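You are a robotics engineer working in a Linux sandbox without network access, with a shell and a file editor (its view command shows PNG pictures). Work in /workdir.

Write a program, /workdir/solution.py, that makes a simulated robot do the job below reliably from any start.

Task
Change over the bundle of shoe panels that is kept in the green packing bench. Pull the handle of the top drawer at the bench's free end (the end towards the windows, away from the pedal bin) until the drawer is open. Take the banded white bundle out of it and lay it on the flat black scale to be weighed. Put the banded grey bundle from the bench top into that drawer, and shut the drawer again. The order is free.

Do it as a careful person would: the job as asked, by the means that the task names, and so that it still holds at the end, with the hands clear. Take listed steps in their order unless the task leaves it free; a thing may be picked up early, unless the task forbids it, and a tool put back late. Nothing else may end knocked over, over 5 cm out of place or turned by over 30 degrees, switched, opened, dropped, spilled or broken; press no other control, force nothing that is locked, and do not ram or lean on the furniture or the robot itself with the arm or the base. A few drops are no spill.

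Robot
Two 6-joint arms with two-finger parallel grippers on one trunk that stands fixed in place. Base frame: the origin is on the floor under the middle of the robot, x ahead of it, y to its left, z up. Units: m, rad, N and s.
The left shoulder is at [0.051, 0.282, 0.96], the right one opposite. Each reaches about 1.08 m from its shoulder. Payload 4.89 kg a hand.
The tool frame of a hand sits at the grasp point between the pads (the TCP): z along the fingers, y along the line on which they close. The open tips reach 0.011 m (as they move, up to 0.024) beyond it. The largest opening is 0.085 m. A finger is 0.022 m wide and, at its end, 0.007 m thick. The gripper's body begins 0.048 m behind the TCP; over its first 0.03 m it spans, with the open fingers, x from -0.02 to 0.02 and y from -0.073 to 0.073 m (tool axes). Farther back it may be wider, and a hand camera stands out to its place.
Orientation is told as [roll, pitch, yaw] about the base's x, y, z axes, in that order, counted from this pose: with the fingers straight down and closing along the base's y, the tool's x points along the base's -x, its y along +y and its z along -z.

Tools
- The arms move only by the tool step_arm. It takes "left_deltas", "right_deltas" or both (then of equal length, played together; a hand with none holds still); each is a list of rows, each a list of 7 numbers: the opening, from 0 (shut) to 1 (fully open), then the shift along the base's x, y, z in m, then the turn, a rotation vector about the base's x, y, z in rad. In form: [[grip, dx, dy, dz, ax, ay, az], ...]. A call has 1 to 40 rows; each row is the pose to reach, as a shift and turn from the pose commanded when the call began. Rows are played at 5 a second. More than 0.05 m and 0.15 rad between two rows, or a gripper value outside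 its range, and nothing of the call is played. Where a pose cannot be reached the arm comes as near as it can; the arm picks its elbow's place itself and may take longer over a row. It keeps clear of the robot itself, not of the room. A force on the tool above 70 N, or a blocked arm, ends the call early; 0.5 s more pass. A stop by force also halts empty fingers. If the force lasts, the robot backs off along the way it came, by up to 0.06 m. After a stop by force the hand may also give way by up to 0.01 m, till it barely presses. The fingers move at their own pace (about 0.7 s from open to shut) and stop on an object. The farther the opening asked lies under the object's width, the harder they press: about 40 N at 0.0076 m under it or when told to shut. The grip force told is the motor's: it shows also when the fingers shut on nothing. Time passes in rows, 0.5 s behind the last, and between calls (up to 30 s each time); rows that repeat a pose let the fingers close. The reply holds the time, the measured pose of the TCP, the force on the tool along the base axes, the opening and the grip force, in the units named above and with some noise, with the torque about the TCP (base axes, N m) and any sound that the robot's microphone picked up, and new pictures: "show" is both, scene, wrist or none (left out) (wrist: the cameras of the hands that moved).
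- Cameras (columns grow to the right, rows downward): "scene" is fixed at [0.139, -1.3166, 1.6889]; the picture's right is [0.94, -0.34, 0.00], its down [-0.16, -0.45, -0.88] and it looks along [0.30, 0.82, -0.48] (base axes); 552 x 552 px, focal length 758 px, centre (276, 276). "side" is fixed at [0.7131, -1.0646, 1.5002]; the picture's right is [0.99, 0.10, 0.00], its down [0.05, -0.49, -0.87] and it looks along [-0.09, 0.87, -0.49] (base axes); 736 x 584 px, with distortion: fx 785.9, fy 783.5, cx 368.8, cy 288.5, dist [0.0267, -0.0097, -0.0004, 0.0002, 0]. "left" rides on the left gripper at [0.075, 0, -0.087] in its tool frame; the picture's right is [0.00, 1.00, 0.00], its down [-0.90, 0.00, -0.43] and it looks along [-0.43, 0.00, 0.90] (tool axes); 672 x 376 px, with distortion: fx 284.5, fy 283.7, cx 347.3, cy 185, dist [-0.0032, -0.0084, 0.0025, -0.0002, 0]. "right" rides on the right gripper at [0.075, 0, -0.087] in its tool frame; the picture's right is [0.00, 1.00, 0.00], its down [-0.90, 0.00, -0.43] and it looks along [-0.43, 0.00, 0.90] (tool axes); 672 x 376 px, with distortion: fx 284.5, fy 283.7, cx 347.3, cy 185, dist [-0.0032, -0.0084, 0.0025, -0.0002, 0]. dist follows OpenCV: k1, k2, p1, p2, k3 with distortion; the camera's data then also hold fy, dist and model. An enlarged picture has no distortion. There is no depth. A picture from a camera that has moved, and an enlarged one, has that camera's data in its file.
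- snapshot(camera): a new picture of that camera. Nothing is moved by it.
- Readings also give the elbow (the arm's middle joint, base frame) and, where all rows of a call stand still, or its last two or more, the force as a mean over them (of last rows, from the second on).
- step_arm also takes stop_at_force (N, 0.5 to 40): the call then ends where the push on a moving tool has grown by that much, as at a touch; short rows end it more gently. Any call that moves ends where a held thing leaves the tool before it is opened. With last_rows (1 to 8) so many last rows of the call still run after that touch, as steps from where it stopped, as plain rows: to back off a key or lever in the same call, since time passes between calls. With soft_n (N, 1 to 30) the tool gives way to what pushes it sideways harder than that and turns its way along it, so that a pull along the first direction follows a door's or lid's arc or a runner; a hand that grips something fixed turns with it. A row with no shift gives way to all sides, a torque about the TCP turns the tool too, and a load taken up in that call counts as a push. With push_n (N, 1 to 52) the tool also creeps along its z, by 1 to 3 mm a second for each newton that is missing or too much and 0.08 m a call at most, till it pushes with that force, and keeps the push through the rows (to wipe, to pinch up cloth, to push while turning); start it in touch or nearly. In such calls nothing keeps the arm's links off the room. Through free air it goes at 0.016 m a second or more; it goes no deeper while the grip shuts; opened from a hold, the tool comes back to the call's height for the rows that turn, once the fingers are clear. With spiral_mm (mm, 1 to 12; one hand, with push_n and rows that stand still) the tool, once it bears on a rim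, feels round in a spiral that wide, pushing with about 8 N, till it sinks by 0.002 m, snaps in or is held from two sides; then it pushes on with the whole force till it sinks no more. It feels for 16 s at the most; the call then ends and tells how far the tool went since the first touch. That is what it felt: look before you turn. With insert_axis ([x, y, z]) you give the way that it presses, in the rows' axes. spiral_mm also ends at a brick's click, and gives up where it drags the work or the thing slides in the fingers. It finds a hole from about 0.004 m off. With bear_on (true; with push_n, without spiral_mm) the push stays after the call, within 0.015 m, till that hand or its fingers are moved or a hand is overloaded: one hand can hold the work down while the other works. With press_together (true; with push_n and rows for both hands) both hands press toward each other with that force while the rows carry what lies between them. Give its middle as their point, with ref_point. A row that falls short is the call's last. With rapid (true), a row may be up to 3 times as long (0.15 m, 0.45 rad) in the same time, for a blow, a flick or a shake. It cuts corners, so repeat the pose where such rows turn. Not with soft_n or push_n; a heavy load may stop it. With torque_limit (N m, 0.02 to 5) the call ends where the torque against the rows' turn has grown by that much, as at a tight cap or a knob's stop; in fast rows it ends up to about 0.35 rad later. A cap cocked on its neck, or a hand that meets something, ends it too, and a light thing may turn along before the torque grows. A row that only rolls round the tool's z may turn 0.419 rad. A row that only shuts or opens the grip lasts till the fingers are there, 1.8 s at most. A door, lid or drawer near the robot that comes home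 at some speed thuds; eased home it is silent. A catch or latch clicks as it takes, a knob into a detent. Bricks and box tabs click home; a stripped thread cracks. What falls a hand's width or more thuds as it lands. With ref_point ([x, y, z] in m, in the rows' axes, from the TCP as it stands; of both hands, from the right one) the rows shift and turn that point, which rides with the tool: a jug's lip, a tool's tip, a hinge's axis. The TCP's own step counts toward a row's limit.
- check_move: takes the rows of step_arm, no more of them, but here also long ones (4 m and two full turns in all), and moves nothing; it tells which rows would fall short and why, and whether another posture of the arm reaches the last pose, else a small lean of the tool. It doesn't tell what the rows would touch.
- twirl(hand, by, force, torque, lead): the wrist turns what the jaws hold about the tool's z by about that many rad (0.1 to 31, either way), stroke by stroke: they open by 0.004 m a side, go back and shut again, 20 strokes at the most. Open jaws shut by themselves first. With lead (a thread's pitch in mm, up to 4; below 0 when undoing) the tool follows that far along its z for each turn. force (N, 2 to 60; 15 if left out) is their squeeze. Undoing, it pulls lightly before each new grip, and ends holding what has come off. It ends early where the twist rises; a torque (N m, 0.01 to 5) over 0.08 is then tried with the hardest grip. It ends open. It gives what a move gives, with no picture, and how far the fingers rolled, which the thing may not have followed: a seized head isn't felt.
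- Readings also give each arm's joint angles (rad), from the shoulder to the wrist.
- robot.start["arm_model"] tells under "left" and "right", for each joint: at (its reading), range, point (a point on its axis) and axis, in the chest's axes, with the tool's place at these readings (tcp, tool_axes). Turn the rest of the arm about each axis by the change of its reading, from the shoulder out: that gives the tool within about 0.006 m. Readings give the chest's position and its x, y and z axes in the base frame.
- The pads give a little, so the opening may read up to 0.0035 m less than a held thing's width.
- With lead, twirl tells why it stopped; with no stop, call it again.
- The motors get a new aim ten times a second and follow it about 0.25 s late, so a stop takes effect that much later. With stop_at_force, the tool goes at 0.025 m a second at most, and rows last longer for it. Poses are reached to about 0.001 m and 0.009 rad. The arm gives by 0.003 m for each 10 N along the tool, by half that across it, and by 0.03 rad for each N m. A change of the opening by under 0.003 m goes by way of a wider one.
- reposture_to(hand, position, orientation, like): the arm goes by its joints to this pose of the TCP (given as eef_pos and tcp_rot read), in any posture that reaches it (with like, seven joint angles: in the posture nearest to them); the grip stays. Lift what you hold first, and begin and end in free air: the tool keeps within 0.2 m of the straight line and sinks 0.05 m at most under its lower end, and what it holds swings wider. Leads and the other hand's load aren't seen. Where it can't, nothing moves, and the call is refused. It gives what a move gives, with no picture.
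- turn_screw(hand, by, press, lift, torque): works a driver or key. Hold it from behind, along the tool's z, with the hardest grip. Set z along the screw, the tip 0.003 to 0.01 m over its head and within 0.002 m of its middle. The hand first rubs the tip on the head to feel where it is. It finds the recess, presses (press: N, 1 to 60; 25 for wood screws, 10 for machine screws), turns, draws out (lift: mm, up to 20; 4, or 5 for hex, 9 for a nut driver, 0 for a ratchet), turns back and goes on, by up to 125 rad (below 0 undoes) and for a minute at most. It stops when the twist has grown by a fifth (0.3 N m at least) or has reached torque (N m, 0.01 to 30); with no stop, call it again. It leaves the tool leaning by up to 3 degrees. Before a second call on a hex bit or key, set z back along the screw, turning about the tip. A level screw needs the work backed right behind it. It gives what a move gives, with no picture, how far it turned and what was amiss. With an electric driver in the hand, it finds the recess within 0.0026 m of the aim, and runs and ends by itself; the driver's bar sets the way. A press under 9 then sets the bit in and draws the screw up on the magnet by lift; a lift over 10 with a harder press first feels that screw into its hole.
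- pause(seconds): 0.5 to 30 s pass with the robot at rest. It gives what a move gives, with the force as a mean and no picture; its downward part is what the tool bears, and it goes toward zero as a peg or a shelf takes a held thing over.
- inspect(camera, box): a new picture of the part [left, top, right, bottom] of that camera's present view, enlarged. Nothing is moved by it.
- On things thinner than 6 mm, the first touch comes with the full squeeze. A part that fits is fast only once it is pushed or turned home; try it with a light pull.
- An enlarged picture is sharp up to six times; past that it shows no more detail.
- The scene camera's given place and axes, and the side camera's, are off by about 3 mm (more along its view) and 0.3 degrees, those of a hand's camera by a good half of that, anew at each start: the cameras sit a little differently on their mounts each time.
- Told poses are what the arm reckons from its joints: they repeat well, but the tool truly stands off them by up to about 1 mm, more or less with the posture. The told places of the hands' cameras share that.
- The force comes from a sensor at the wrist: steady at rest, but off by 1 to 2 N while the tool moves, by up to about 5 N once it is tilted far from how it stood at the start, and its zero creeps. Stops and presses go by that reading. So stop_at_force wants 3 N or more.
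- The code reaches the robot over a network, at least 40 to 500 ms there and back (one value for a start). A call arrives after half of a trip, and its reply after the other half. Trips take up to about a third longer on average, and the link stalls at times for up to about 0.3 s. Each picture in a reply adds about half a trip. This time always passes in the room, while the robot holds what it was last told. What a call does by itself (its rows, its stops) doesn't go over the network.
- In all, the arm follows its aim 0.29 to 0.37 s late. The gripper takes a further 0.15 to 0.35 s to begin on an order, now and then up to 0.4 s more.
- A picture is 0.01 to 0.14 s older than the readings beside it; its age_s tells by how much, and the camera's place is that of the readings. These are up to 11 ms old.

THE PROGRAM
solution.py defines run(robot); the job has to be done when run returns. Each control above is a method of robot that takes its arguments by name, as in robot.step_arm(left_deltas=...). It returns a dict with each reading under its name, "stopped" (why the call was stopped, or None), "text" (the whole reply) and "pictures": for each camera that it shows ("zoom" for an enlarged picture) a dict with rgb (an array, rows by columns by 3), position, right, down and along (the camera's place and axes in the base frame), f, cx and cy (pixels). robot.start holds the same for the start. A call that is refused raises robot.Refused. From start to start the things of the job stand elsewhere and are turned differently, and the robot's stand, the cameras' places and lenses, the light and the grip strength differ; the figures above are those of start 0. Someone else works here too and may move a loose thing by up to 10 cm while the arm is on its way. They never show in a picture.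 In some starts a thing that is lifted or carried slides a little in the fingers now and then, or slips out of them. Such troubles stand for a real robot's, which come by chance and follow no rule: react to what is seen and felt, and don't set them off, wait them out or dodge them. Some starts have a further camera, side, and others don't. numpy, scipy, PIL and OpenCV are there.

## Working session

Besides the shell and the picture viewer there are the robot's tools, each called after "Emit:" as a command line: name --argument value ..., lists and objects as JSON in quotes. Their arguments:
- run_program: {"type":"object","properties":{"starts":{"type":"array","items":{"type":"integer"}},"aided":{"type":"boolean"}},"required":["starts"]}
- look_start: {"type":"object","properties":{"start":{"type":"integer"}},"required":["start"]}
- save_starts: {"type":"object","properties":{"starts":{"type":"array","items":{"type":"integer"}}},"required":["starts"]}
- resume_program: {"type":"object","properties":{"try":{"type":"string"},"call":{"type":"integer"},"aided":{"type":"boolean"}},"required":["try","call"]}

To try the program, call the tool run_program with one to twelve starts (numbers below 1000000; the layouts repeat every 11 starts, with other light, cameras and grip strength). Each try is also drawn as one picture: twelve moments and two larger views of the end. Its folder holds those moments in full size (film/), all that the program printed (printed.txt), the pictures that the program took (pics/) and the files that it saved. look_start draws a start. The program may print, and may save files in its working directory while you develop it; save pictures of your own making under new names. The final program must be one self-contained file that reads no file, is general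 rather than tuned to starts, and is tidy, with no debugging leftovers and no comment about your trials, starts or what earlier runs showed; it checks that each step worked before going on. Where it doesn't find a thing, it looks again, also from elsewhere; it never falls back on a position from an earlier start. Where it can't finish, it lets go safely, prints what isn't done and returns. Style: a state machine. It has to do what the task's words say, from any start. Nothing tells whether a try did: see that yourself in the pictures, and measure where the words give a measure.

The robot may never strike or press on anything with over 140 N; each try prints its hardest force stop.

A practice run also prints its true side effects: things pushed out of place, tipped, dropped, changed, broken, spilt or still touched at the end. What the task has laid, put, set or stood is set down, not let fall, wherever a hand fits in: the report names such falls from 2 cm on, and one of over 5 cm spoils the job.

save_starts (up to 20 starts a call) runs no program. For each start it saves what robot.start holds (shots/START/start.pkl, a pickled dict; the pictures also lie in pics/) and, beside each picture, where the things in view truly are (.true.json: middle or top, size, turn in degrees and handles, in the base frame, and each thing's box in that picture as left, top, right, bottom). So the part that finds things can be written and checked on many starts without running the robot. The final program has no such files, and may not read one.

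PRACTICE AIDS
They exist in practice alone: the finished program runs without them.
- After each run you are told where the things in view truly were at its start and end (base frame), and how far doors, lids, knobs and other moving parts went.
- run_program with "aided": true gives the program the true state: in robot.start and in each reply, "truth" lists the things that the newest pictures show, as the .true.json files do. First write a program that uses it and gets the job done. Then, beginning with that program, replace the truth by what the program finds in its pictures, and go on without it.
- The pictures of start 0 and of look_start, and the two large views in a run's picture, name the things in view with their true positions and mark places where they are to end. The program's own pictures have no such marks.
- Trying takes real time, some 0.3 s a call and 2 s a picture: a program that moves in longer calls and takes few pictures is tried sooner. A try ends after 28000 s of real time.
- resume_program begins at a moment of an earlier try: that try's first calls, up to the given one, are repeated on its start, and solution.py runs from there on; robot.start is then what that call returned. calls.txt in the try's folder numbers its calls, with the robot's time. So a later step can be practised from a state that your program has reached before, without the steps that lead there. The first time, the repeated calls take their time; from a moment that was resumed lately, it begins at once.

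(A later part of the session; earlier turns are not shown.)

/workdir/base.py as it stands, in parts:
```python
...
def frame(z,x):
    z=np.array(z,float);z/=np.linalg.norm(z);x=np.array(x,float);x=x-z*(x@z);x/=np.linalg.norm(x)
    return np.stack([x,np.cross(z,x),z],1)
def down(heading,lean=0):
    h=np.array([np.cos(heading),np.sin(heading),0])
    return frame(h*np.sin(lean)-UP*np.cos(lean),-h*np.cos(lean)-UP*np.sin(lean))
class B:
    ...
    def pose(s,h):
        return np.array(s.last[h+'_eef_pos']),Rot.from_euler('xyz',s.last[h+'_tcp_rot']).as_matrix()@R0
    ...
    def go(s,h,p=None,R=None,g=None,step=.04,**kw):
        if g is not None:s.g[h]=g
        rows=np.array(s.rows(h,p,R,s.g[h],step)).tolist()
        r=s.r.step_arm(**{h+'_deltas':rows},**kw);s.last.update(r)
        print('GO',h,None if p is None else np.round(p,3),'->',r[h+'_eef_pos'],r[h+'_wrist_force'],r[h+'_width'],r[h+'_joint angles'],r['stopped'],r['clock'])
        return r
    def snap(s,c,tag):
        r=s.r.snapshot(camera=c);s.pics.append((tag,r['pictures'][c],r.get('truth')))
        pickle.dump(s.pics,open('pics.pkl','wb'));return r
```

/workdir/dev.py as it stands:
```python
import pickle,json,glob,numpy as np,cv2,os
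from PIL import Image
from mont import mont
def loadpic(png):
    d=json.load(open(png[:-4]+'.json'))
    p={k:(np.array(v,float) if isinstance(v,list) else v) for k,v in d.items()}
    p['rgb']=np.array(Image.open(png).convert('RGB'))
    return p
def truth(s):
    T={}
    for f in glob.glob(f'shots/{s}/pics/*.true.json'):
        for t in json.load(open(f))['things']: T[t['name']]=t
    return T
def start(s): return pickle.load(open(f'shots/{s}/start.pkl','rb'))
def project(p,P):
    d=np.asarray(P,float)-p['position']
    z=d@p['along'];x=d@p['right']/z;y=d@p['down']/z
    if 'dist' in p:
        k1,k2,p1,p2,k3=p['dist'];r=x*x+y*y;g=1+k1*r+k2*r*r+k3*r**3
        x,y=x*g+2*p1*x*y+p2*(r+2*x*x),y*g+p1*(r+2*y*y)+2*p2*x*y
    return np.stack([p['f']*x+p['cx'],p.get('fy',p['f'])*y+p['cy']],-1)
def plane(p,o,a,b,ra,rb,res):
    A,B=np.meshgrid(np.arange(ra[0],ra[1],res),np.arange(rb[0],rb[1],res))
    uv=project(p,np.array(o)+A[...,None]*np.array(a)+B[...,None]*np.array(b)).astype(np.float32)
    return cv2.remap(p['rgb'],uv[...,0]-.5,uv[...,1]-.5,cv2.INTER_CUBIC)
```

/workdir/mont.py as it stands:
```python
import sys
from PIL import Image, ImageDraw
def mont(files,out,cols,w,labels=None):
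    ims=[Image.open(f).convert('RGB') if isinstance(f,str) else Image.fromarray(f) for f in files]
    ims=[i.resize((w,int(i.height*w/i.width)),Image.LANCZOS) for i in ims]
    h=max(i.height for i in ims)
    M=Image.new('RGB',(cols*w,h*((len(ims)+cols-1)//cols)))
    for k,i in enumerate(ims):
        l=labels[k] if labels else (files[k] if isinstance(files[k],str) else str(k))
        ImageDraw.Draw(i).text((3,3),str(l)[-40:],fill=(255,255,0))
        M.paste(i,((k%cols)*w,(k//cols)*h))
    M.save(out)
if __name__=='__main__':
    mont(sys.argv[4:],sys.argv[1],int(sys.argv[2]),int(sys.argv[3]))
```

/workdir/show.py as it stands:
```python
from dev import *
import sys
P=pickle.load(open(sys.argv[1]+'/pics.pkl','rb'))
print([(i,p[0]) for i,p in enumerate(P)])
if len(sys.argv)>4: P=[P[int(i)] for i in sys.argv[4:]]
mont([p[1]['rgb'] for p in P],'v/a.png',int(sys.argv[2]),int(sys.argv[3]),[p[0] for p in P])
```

Emit:
run_program --starts '[6]' --aided true

```text
start 6: the program ran to its end; ended at 31 s after 42 calls; force stops 0; side effects: none; picture: runs/003_start6/film.png
truly, at the start (base frame, m): left top drawer middle [0.796, 0.173, 0.664], slid to 0.0 (shut 0.0, open 0.33); kitchen scale pan top [0.847, 0.112, 0.818], turned -45.0 degrees; banded grey bundle middle [0.613, 0.191, 0.829], turned -83.0 degrees; kitchen scale tare button middle [0.812, -0.001, 0.819], slid to -0.0 (shut 0.0, open 0.002)
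truly, at the end (base frame, m): left top drawer middle [0.796, 0.173, 0.664], slid to -0.0 (shut 0.0, open 0.33); banded white bundle middle [0.847, 0.19, 0.656], turned -51.0 degrees; kitchen scale pan top [0.847, 0.112, 0.818], turned -45.0 degrees; banded grey bundle middle [0.613, 0.191, 0.829], turned -83.0 degrees; kitchen scale tare button middle [0.812, -0.001, 0.819], slid to -0.0 (shut 0.0, open 0.002); kitchen scale middle [0.834, 0.099, 0.809], turned -45.0 degrees; open plastic bag middle [0.997, -0.04, 0.824]; left cupboard door middle [0.686, 0.063, 0.341], turned to 0.0 degrees (shut 0.0, open 105.0); rubber band middle [1.018, 0.141, 0.801]
truly, parts that move: left top drawer slides from 0 (shut) to 330 (open) mm: 0 at the start, 0 to 293.6 on the way, -0 at the end; kitchen scale tare button slides from 0 (shut) to 2 (open) mm: -0 at the start, -0 to -0 on the way, -0 at the end; left cupboard door turns from 0 (shut) to 105 (open) degrees: 0 at the start, 0 to 0 on the way, 0 at the end
[-0.07, 1.239, 0.0, 2.529, 4.48, 0.932, 0.965] None 17.1
GO right [ 0.418 -0.204  0.698] -> [0.451, -0.1705, 0.699] [-0.1, 5.2, 9.2] 0.0097 [-0.079, 1.243, 0.0, 2.536, 4.484, 0.927, 0.956] None 17.9
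GO left [ 0.538 -0.013  0.948] -> [0.5375, -0.0146, 0.9474] [0.0, -0.6, -0.5] 0.0851 [0.51, 0.346, 0.0, 1.745, 2.283, 1.518, -0.267] None 20.3
[{'name': 'left top drawer', 'centre': [0.588, -0.034, 0.664], 'handles': [[0.451, -0.171, 0.698]], 'moves': 'slides', 'axis': [-0.71, -0.71, 0.0], 'now': 0.2933, 'shut_open': [0.0, 0.33]}, {'name': 'banded white bundle', 'centre': [0.639, -0.017, 0.656], 'size': [0.076, 0.141, 0.048], 'yaw': -51.0, 'tilt': 0, 'foot_top_z': [0.632, 0.68]}, {'name': 'kitchen scale pan', 'top': [0.847, 0.112, 0.818], 'size': [0.146, 0.14], 'yaw': -45.0}, {'name': 'banded grey bundle', 'centre': [0.613, 0.191, 0.829], 'size': [0.076, 0.141, 0.058], 'yaw': -83.0, 'tilt': 0, 'foot_top_z': [0.8, 0.858]}, {'name': 'band drawer', 'top': [0.634, 0.012, 0.632], 'size': [0.404, 0.336], 'yaw': 45.0}, {'name': 'kitchen scale tare button', 'centre': [0.812, -0.001, 0.819], 'handles': [[0.812, -0.001, 0.821]], 'moves': 'slides', 'axis': [0.0, 0.0, -1.0], 'now': -0.0, 'shut_open': [0.0, 0.002]}, {'name': 'kitchen scale', 'centre': [0.834, 0.099, 0.809], 'size': [0.17, 0.22, 0.018], 'yaw': -45.0, 'tilt': 0, 'foot_top_z': [0.8, 0.818]}]
GO left [0.517 0.177 1.098] -> [0.5167, 0.1787, 1.0982] [0.3, 0.3, -1.5] 0.0851 [0.274, -0.136, 0.0, 1.958, 2.208, 1.676, 0.251] None 22.5
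GO right [0.637 0.015 0.698] -> [0.6364, 0.0149, 0.6991] [-3.0, 0.1, 6.9] 0.0097 [0.344, 1.093, 0.0, 1.861, 3.817, 1.227, 1.295] None 26.0
GO right [0.665 0.043 0.698] -> [0.6584, 0.0369, 0.699] [-2.5, -1.4, -0.9] 0.0097 [0.368, 1.11, 0.0, 1.768, 3.747, 1.246, 1.312] stopped in row 5 (right hand): the force on the tool changed by as much as was asked; the commanded pose now lies on the row's line, as far along as the tool got 28.3
of: [1.745, -4.363]
chest position: [0.0, -0.0, 0.9599]
chest axes: [[1.0, 0.0001, 0.0], [-0.0001, 1.0, 0.0], [0.0, 0.0, 1.0]]
heard: thud
stopped in row 5 (right hand): the force on the tool changed by as much as was asked; the commanded pose now lies on the row's line, as far along as the tool got
GO right None -> [0.6581, 0.0365, 0.6988] [-1.9, -1.5, -2.7] 0.0436 [0.368, 1.11, 0.0, 1.77, 3.747, 1.246, 1.311] None 29.8
GO right [ 0.602 -0.02   0.76 ] -> [0.6026, -0.019, 0.7588] [-0.5, 0.7, -1.2] 0.0431 [0.3, 0.918, 0.0, 2.061, 3.834, 1.196, 1.265] None 31.1
```

```bash
cd /workdir; cut -c1-220 runs/003_start6/printed.txt | head -27; python3 show.py runs/003_start6 3 600 0 1 2 4 5 6 7 8 9
```

```text
0.52 1 0 every row is in reach
0.52 1 0.33 right hand would fall short: row 15, 16, 17, 18, 19 (row 15: the arm would meet the robot's body; short by 0.007 m and 0.035 rad; 
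0.52 1 0.38 right hand would fall short: row 14, 15, 16, 17, 18, 19 (row 14: the arm would meet the robot's body; short by 0.014 m and 0.07 ra
0.52 -1 0 every row is in reach
0.52 -1 0.33 right hand would fall short: row 9, 10 (row 9: the arm would meet the robot's body; short by 0.032 m and 0.087 rad; no clear postu
0.52 -1 0.38 right hand would fall short: row 8, 9, 10 (row 8: the arm would meet the robot's body; short by 0.025 m and 0.07 rad; another post
0.66 1 0 every row is in reach
0.66 1 0.33 right hand would fall short: row 16, 17, 18, 19 (row 16: the arm would meet the robot's body; short by 0.007 m and 0.035 rad; no c
0.66 1 0.38 right hand would fall short: row 15, 16, 17, 18, 19 (row 15: the arm would meet the robot's body; short by 0.02 m and 0.105 rad; n
0.66 -1 0 every row is in reach
0.66 -1 0.33 right hand would fall short: row 9, 10 (row 9: the arm would meet the robot's body; short by 0.013 m and 0.035 rad; no clear postu
0.66 -1 0.38 right hand would fall short: row 9, 10 (row 9: the arm would meet the robot's body; short by 0.049 m and 0.122 rad; no clear postu
0.79 1 0 every row is in reach
0.79 1 0.33 right hand would fall short: row 17, 18, 19 (row 17: the arm would meet the robot's body; short by 0.003 m and 0.017 rad; no clear
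0.79 1 0.38 right hand would fall short: row 16, 17, 18, 19 (row 16: the arm would meet the robot's body; short by 0.021 m and 0.105 rad; no c
0.79 -1 0 every row is in reach
0.79 -1 0.33 right hand would fall short: row 9 (row 9: the arm would meet the robot's body; short by 0.036 m and 0.087 rad; no clear posture r
0.79 -1 0.38 right hand would fall short: row 9, 10 (row 9: the arm would meet the robot's body; short by 0.024 m and 0.052 rad; no clear postu
GO left [0.517 0.177 1.098] -> [0.5169, 0.1779, 1.0982] [0.1, 0.7, -1.3] 0.0851 [0.276, -0.134, 0.0, 1.958, 2.208, 1.676, 0.257] None 2.6
GO right [ 0.552 -0.07   0.848] -> [0.5521, -0.0703, 0.8482] [-0.2, 0.3, -1.3] 0.0851 [0.215, 0.613, 0.0, 2.318, 3.751, 1.129, 1.194] None 5.6
GO right [ 0.602 -0.02   0.76 ] -> [0.6018, -0.0197, 0.7594] [-0.4, 0.3, -0.7] 0.0851 [0.297, 0.911, 0.0, 2.063, 3.819, 1.19, 1.255] None 7.0
GO right [0.63  0.008 0.729] -> [0.6306, 0.0084, 0.7292] [-0.5, -0.2, -1.1] 0.0431 [0.335, 1.011, 0.0, 1.92, 3.787, 1.223, 1.278] None 8.9
GO right [0.658 0.036 0.698] -> [0.6567, 0.0346, 0.6988] [-4.0, -3.7, 1.8] 0.0436 [0.365, 1.108, 0.0, 1.775, 3.752, 1.246, 1.299] None 11.7
GO right None -> [0.6577, 0.0364, 0.6991] [-0.1, 0.6, 2.1] 0.0097 [0.368, 1.11, 0.0, 1.77, 3.751, 1.246, 1.311] None 13.2
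GO right [ 0.453 -0.169  0.698] -> [0.4528, -0.1685, 0.699] [0.2, 4.6, 8.5] 0.0097 [-0.07, 1.239, 0.0, 2.529, 4.48, 0.932, 0.965] None 17.1
GO right [ 0.418 -0.204  0.698] -> [0.451, -0.1705, 0.699] [-0.1, 5.2, 9.2] 0.0097 [-0.079, 1.243, 0.0, 2.536, 4.484, 0.927, 0.956] None 17.9
GO left [ 0.538 -0.013  0.948] -> [0.5375, -0.0146, 0.9474] [0.0, -0.6, -0.5] 0.0851 [0.51, 0.346, 0.0, 1.745, 2.283, 1.518, -0.267] None 20.3
[(0, 'a'), (1, 'h0'), (2, 'h1'), (3, 'h2'), (4, 'h3'), (5, 's'), (6, 's'), (7, 's'), (8, 'o'), (9, 'd')]
```

View /workdir/v/a.png

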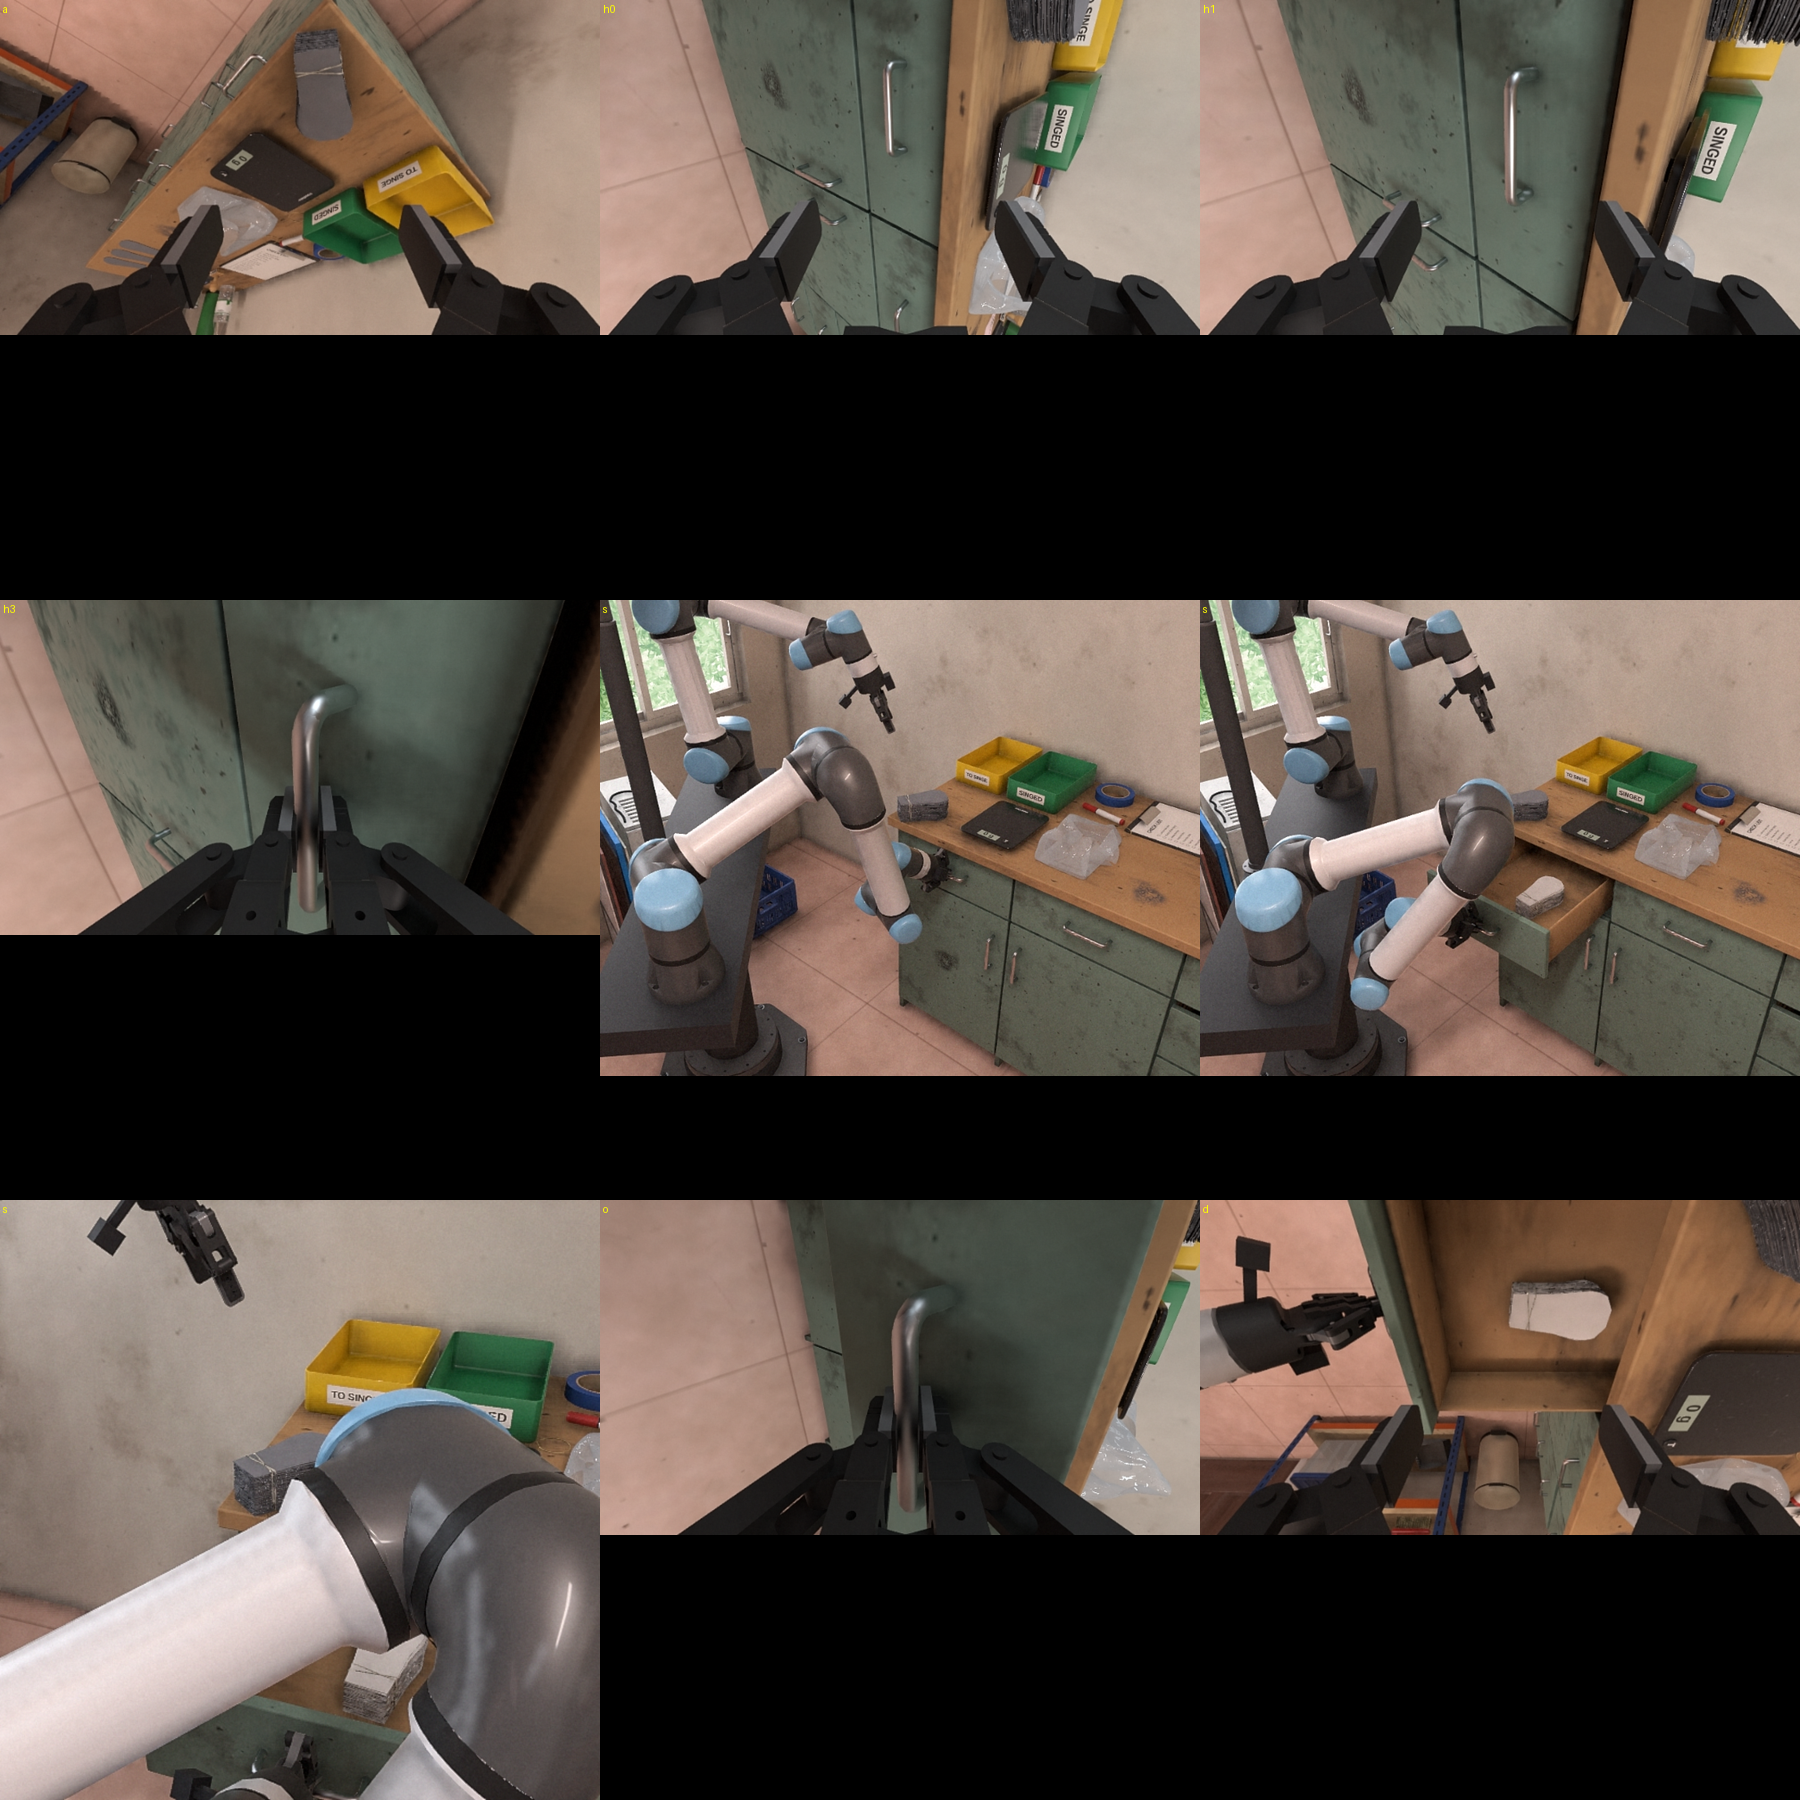

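```bash
cd /workdir; cat > t1.py <<'E'
from dev import *
ims=[]
for s,c,h,ax in [(0,'side','left',0),(3,'side','right',0),(6,'side','right',0),(5,'side','right',1)]:
    S=start(s);p=S['pictures'][c];o=np.array(S[h+'_eef_pos'])
    im=plane(p,o,[1,0,0] if ax==0 else [0,1,0],[0,0,-1],(-.2,.12),(-.38,.04),.0005)
    for k in range(0,900,40):
        cv2.line(im,(k,0),(k,900),(0,255,255) if k==400 else (120,120,255),1);cv2.line(im,(0,k),(900,k),(0,255,255) if (k-760)%200==0 else (120,120,255),1)
    ims.append(im)
mont(ims,'v/a.png',4,420)
E
python3 t1.py
cat > kin.py <<'E'
from base import *
from dev import start
class Kin:
    def __init__(s,m,chest):
        P=np.array(m['point'])+chest;a=np.array(m['axis'][1]);s.base=P[0]
        flat=lambda v:np.linalg.norm(v-a*(v@a))
        s.l1=flat(P[3]-P[1]);s.l2=flat(P[4]-P[3]);s.off=(P[6]-P[0])@a;s.l3=np.linalg.norm(P[6]-P[5]);s.l4=np.linalg.norm(np.array(m['tcp'])+chest-P[6])
    def ik(s,p,R):
        z=R[:,2];W=p-s.l4*z;r=W-s.base
        psi=np.arctan2(r[1],r[0])-np.arcsin(s.off/np.hypot(*r[:2]))
        e=np.array([np.cos(psi),np.sin(psi),0]);a=np.cross(UP,e)
        d=np.cross(z,a);d/=np.linalg.norm(d);W2=W-s.l3*d;W1=W2-s.off*a;v=W1-s.base;L=np.linalg.norm(v)
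        c=(L*L-s.l1**2-s.l2**2)/(2*s.l1*s.l2);q3=np.arccos(np.clip(c,-1,1))
        q2=np.arctan2(v@e,v[2])-np.arctan2(s.l2*np.sin(q3),s.l1+s.l2*np.cos(q3))
        q4=q2+q3+np.arctan2(d[2],d@e);q6=np.arctan2(R[:,1]@d,-R[:,0]@d);sg=np.sign(s.off)
        return np.array([psi*sg,q2,q3,q4,np.arccos(sg*z@a),q6*sg]),L,W,W2,W1
if __name__=='__main__':
    np.set_printoptions(precision=3,suppress=True,linewidth=200)
    S=start(0);K={h:Kin(S['arm_model'][h],np.array(S['chest position'])) for h in('left','right')}
    print(vars(K['left']))
    print(K['left'].ik(np.array([.5375,-.0146,.9474]),down(-.785,.2))[0])
    n=np.array([-1,-1,0])/2**.5;t=np.array([1,-1,0])/2**.5;H=np.array([.658,.036,.698])
    for a in np.radians([30,38]):
      for y in np.radians([0,10,15,20]):
        z=(-n*np.cos(a)-UP*np.sin(a))*np.cos(y)-t*np.sin(y)
        for d in(0,.293,.33):
            q,L,W,W2,W1=K['right'].ik(H+n*d,frame(z,-t));print(round(a,2),round(y,2),d,q,W2,W1,'front',round((W1-H)@n-d,3),round((W1-H)@t,3))
    for P in ([.953,.076],[.918,.112],[.847,.112]):
      for dh in (0,.4,-.4):
        print(P,dh,[ (round(float(K['left'].ik(np.array([*P,.88]),down(-.22+dh,l))[1]),3)) for l in np.radians([0,10,15,20,25,30,35])])
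E
python3 kin.py
```

```text
{'base': array([0.06, 0.42, 0.96]), 'l1': np.float64(0.4250144249703403), 'l2': np.float64(0.3919498663045657), 'off': np.float64(-0.13399308999999998), 'l3': np.float64(0.14141598212366244), 'l4': np.float64(0.14210003518648415)}
[ 0.517  0.464  1.905  2.562  1.518 -0.263]
0.52 0.0 0 [0.411 1.425 1.403 3.844 1.249 1.377] [ 0.503 -0.081  0.649] [ 0.556 -0.204  0.649] front 0.241 0.097
0.52 0.0 0.293 [0.09  1.481 2.17  4.577 0.982 1.175] [ 0.279 -0.266  0.656] [ 0.291 -0.399  0.656] front 0.274 0.048
0.52 0.0 0.33 [0.006 1.541 2.245 4.675 0.917 1.112] [ 0.249 -0.285  0.659] [ 0.249 -0.419  0.659] front 0.281 0.033
0.52 0.17 0 [0.376 1.419 1.406 3.792 1.048 1.339] [ 0.515 -0.097  0.652] [ 0.564 -0.221  0.652] front 0.248 0.116
0.52 0.17 0.293 [0.036 1.459 2.199 4.457 0.784 1.068] [ 0.284 -0.278  0.667] [ 0.289 -0.412  0.667] front 0.285 0.056
0.52 0.17 0.33 [-0.049  1.515  2.283  4.532  0.725  0.978] [ 0.251 -0.295  0.673] [ 0.245 -0.429  0.673] front 0.291 0.037
0.52 0.26 0 [0.359 1.418 1.404 3.757 0.95  1.314] [ 0.521 -0.104  0.653] [ 0.568 -0.229  0.653] front 0.251 0.124
0.52 0.26 0.293 [0.015 1.442 2.216 4.373 0.694 0.995] [ 0.286 -0.283  0.674] [ 0.288 -0.417  0.674] front 0.289 0.059
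0.52 0.26 0.33 [-0.07   1.493  2.308  4.432  0.641  0.888] [ 0.253 -0.299  0.683] [ 0.243 -0.433  0.683] front 0.295 0.038
0.52 0.35 0 [0.345 1.416 1.401 3.715 0.855 1.284] [ 0.528 -0.11   0.654] [ 0.573 -0.236  0.654] front 0.253 0.132
0.52 0.35 0.293 [-0.004  1.418  2.238  4.269  0.612  0.905] [ 0.288 -0.287  0.683] [ 0.287 -0.421  0.683] front 0.292 0.061
0.52 0.35 0.33 [-0.088  1.461  2.337  4.305  0.567  0.777] [ 0.254 -0.303  0.696] [ 0.242 -0.436  0.696] front 0.298 0.04
0.66 0.0 0 [0.418 1.358 1.47  3.702 1.284 1.338] [ 0.496 -0.08   0.677] [ 0.55  -0.203  0.677] front 0.245 0.092
0.66 0.0 0.293 [0.111 1.411 2.24  4.436 1.057 1.114] [ 0.272 -0.261  0.685] [ 0.287 -0.395  0.685] front 0.274 0.042
0.66 0.0 0.33 [0.033 1.473 2.316 4.54  1.002 1.048] [ 0.242 -0.28   0.689] [ 0.247 -0.414  0.689] front 0.279 0.027
0.66 0.17 0 [0.382 1.349 1.477 3.643 1.088 1.295] [ 0.508 -0.096  0.681] [ 0.558 -0.22   0.681] front 0.252 0.11
0.66 0.17 0.293 [0.058 1.38  2.27  4.304 0.869 1.005] [ 0.278 -0.273  0.698] [ 0.286 -0.407  0.698] front 0.283 0.05
0.66 0.17 0.33 [-0.022  1.436  2.354  4.387  0.822  0.918] [ 0.247 -0.29   0.705] [ 0.244 -0.424  0.705] front 0.288 0.033
0.66 0.26 0 [0.366 1.345 1.477 3.603 0.993 1.267] [ 0.514 -0.102  0.683] [ 0.562 -0.228  0.683] front 0.254 0.118
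0.66 0.26 0.293 [0.036 1.359 2.286 4.215 0.784 0.935] [ 0.281 -0.278  0.706] [ 0.286 -0.412  0.706] front 0.287 0.054
0.66 0.26 0.33 [-0.044  1.409  2.376  4.283  0.743  0.835] [ 0.25  -0.294  0.715] [ 0.244 -0.428  0.715] front 0.291 0.036
0.66 0.35 0 [0.351 1.342 1.475 3.557 0.9   1.234] [ 0.52  -0.109  0.685] [ 0.566 -0.235  0.685] front 0.256 0.126
0.66 0.35 0.293 [0.017 1.331 2.304 4.107 0.707 0.852] [ 0.285 -0.282  0.716] [ 0.287 -0.416  0.716] front 0.289 0.057
0.66 0.35 0.33 [-0.062  1.372  2.4    4.155  0.674  0.738] [ 0.254 -0.298  0.727] [ 0.245 -0.432  0.727] front 0.292 0.039
[0.953, 0.076] 0 [0.808, 0.784, 0.774, 0.766, 0.759, 0.755, 0.752]
[0.953, 0.076] 0.4 [0.808, 0.788, 0.779, 0.772, 0.766, 0.762, 0.76]
[0.953, 0.076] -0.4 [0.808, 0.785, 0.775, 0.766, 0.759, 0.753, 0.75]
[0.918, 0.112] 0 [0.763, 0.738, 0.728, 0.72, 0.713, 0.708, 0.705]
[0.918, 0.112] 0.4 [0.763, 0.742, 0.733, 0.725, 0.72, 0.716, 0.713]
[0.918, 0.112] -0.4 [0.763, 0.739, 0.729, 0.72, 0.713, 0.707, 0.704]
[0.847, 0.112] 0 [0.696, 0.671, 0.661, 0.653, 0.646, 0.641, 0.639]
[0.847, 0.112] 0.4 [0.696, 0.675, 0.666, 0.659, 0.653, 0.649, 0.647]
[0.847, 0.112] -0.4 [0.696, 0.672, 0.661, 0.653, 0.645, 0.64, 0.636]
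```

View /workdir/v/a.png

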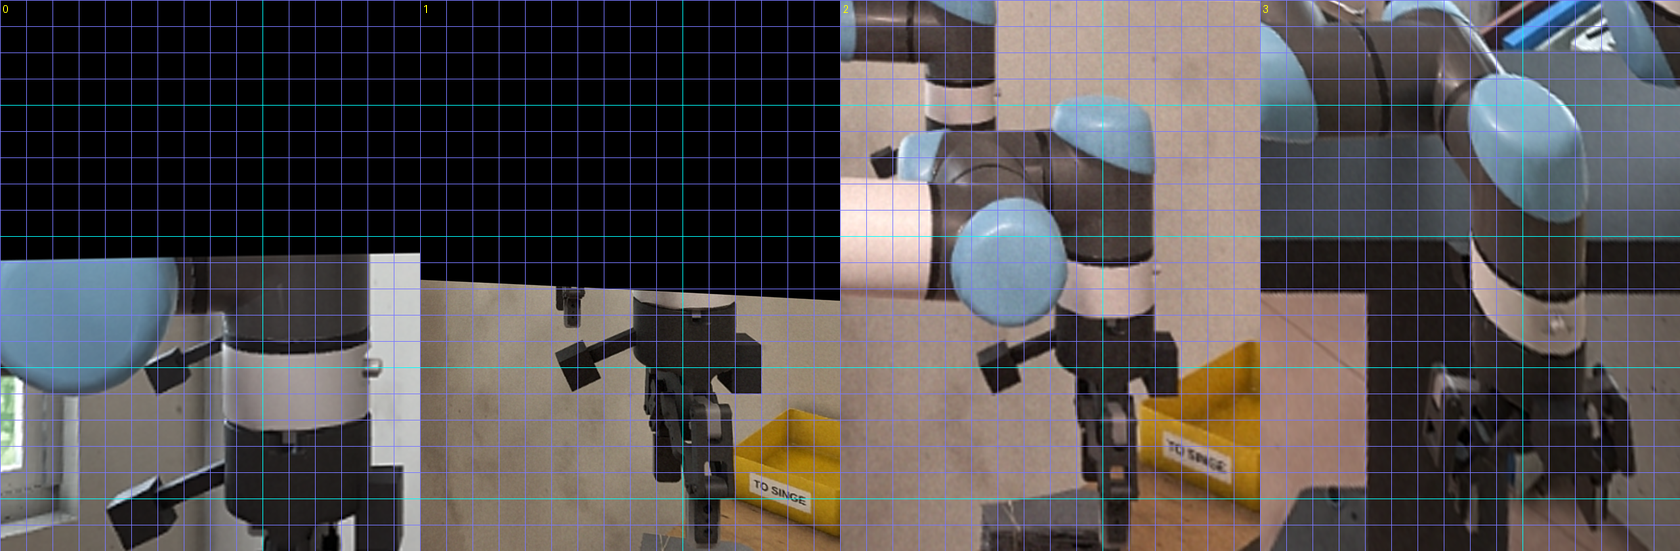

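```bash
cd /workdir; python3 - <<'E'
s=open('kin.py').read()
s=s.replace("s.l3=np.linalg.norm(P[6]-P[5]);s.l4=np.linalg.norm(np.array(m['tcp'])+chest-P[6])","s.l3=abs((P[6]-P[5])@m['axis'][5]);s.l4=abs((np.array(m['tcp'])+chest-P[5])@m['axis'][6])").replace("[30,38]","[38]").replace("[0,10,15,20]):","[0,15,20,30]):")
open('kin.py','w').write(s)
E
python3 kin.py
```

```text
{'base': array([0.06, 0.42, 0.96]), 'l1': np.float64(0.4250144249703403), 'l2': np.float64(0.3919498663045657), 'off': np.float64(-0.13399308999999998), 'l3': np.float64(0.10004601999999999), 'l4': np.float64(0.2420513900000002)}
[ 0.508  0.345  1.745  2.283  1.517 -0.271]
0.66 0.0 0 [0.366 1.109 1.77  3.742 1.244 1.303] [ 0.462 -0.122  0.771] [ 0.51  -0.247  0.771] front 0.305 0.096
0.66 0.0 0.293 [-0.08   1.239  2.538  4.47   0.928  0.945] [ 0.239 -0.3    0.783] [ 0.229 -0.434  0.783] front 0.343 0.028
0.66 0.0 0.33 [-0.211  1.35   2.626  4.584  0.848  0.81 ] [ 0.209 -0.315  0.79 ] [ 0.181 -0.446  0.79 ] front 0.348 0.004
0.66 0.26 0 [0.271 1.107 1.739 3.579 0.928 1.183] [ 0.5   -0.159  0.775] [ 0.536 -0.288  0.775] front 0.315 0.143
0.66 0.26 0.293 [-0.202  1.101  2.547  3.976  0.679  0.613] [ 0.272 -0.327  0.81 ] [ 0.245 -0.458  0.81 ] front 0.348 0.057
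0.66 0.26 0.33 [-0.323  1.141  2.646  3.967  0.649  0.424] [ 0.245 -0.341  0.824] [ 0.203 -0.468  0.824] front 0.348 0.034
0.66 0.35 0 [0.245 1.11  1.719 3.5   0.831 1.128] [ 0.514 -0.168  0.776] [ 0.546 -0.298  0.776] front 0.315 0.157
0.66 0.35 0.293 [-0.225  1.037  2.537  3.751  0.628  0.479] [ 0.287 -0.335  0.82 ] [ 0.257 -0.465  0.82 ] front 0.345 0.071
0.66 0.35 0.33 [-0.34   1.047  2.633  3.698  0.617  0.284] [ 0.262 -0.349  0.836] [ 0.218 -0.476  0.836] front 0.343 0.05
0.66 0.52 0 [0.203 1.118 1.668 3.291 0.655 0.982] [ 0.541 -0.184  0.779] [ 0.568 -0.315  0.779] front 0.312 0.185
0.66 0.52 0.293 [-0.25   0.906  2.484  3.238  0.57   0.192] [ 0.324 -0.349  0.842] [ 0.291 -0.479  0.842] front 0.331 0.104
0.66 0.52 0.33 [-0.352  0.879  2.565  3.14   0.593  0.011] [ 0.304 -0.367  0.857] [ 0.258 -0.493  0.857] front 0.327 0.091
[0.953, 0.076] 0 [0.863, 0.819, 0.799, 0.779, 0.761, 0.744, 0.729]
[0.953, 0.076] 0.4 [0.863, 0.825, 0.807, 0.791, 0.775, 0.761, 0.749]
[0.953, 0.076] -0.4 [0.863, 0.82, 0.8, 0.78, 0.762, 0.745, 0.73]
[0.918, 0.112] 0 [0.818, 0.774, 0.753, 0.733, 0.715, 0.698, 0.683]
[0.918, 0.112] 0.4 [0.818, 0.779, 0.761, 0.744, 0.729, 0.714, 0.702]
[0.918, 0.112] -0.4 [0.818, 0.775, 0.755, 0.735, 0.717, 0.7, 0.685]
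[0.847, 0.112] 0 [0.752, 0.708, 0.687, 0.667, 0.649, 0.632, 0.616]
[0.847, 0.112] 0.4 [0.752, 0.714, 0.696, 0.679, 0.663, 0.649, 0.637]
[0.847, 0.112] -0.4 [0.752, 0.709, 0.688, 0.668, 0.65, 0.633, 0.617]
```

```bash
cd /workdir; cat base.py > solution.py; cat >> solution.py <<'E'
def run(robot):
    b=B(robot);T={t['name']:t for t in robot.start['truth']}
    H=np.array(T['left top drawer']['handles'][0]);n=np.array([-1,-1,0])/2**.5;t=np.array([1,-1,0])/2**.5
    C=H-t*.22-n*.008;C[2]=0
    def cam(h,u,v,z,hd,lean):
        R=down(hd,lean);b.go(h,C+t*u-n*v+UP*z-R@[.075,0,-.087],R,1.)
    cam('left',.12,-.06,1.2,.785,.2);b.snap('left','bench')
    a=np.radians(32);y=np.radians(22)
    R=frame((-n*np.cos(a)-UP*np.sin(a))*np.cos(y)-t*np.sin(y),-t);z=R[:,2]
    b.go('right',H+n*.12+UP*.2+t*.05,R);b.snap('right','h0')
    b.go('right',H-z*.09,R);b.snap('right','h1')
    b.go('right',H-z*.04,R,.36)
    G=H-z*.006
    r=b.go('right',G,R,stop_at_force=8)
    r=b.go('right',g=0)
    r=b.go('right',G+n*.31,step=.02,soft_n=10)
    r=b.go('right',G+n*.34,step=.003,stop_at_force=8);print(r['text'][-200:])
    b.go('right',g=.36);p=b.pose('right')[0];b.go('right',p-z*.04)
    b.go('right',p-z*.04+UP*.3)
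    cam('right',.5,-.28,1.15,1.62,.45);b.snap('right','obs')
    cam('left',.2,-.27,1.05,.785,.08);r=b.snap('left','drawer')
    T={t['name']:t for t in r['truth']}
    for k in('banded white bundle','band drawer'):
        w=T[k];c=np.array(w.get('centre',w.get('top')))-C;print('INFO',k,round(c@t,3),round(-c@n,3),w['yaw']+45,T['left top drawer']['now'])
E
sed -i "s/^        print('GO'/        if r['stopped'] or np.linalg.norm(r[h+'_wrist_force'])>4 or (p is not None and np.linalg.norm(p-np.array(r[h+'_eef_pos']))>.004):print('GO'/; s/;print(r\['text'\]\[-200:\])//" solution.py
```

```text
(no output)
```

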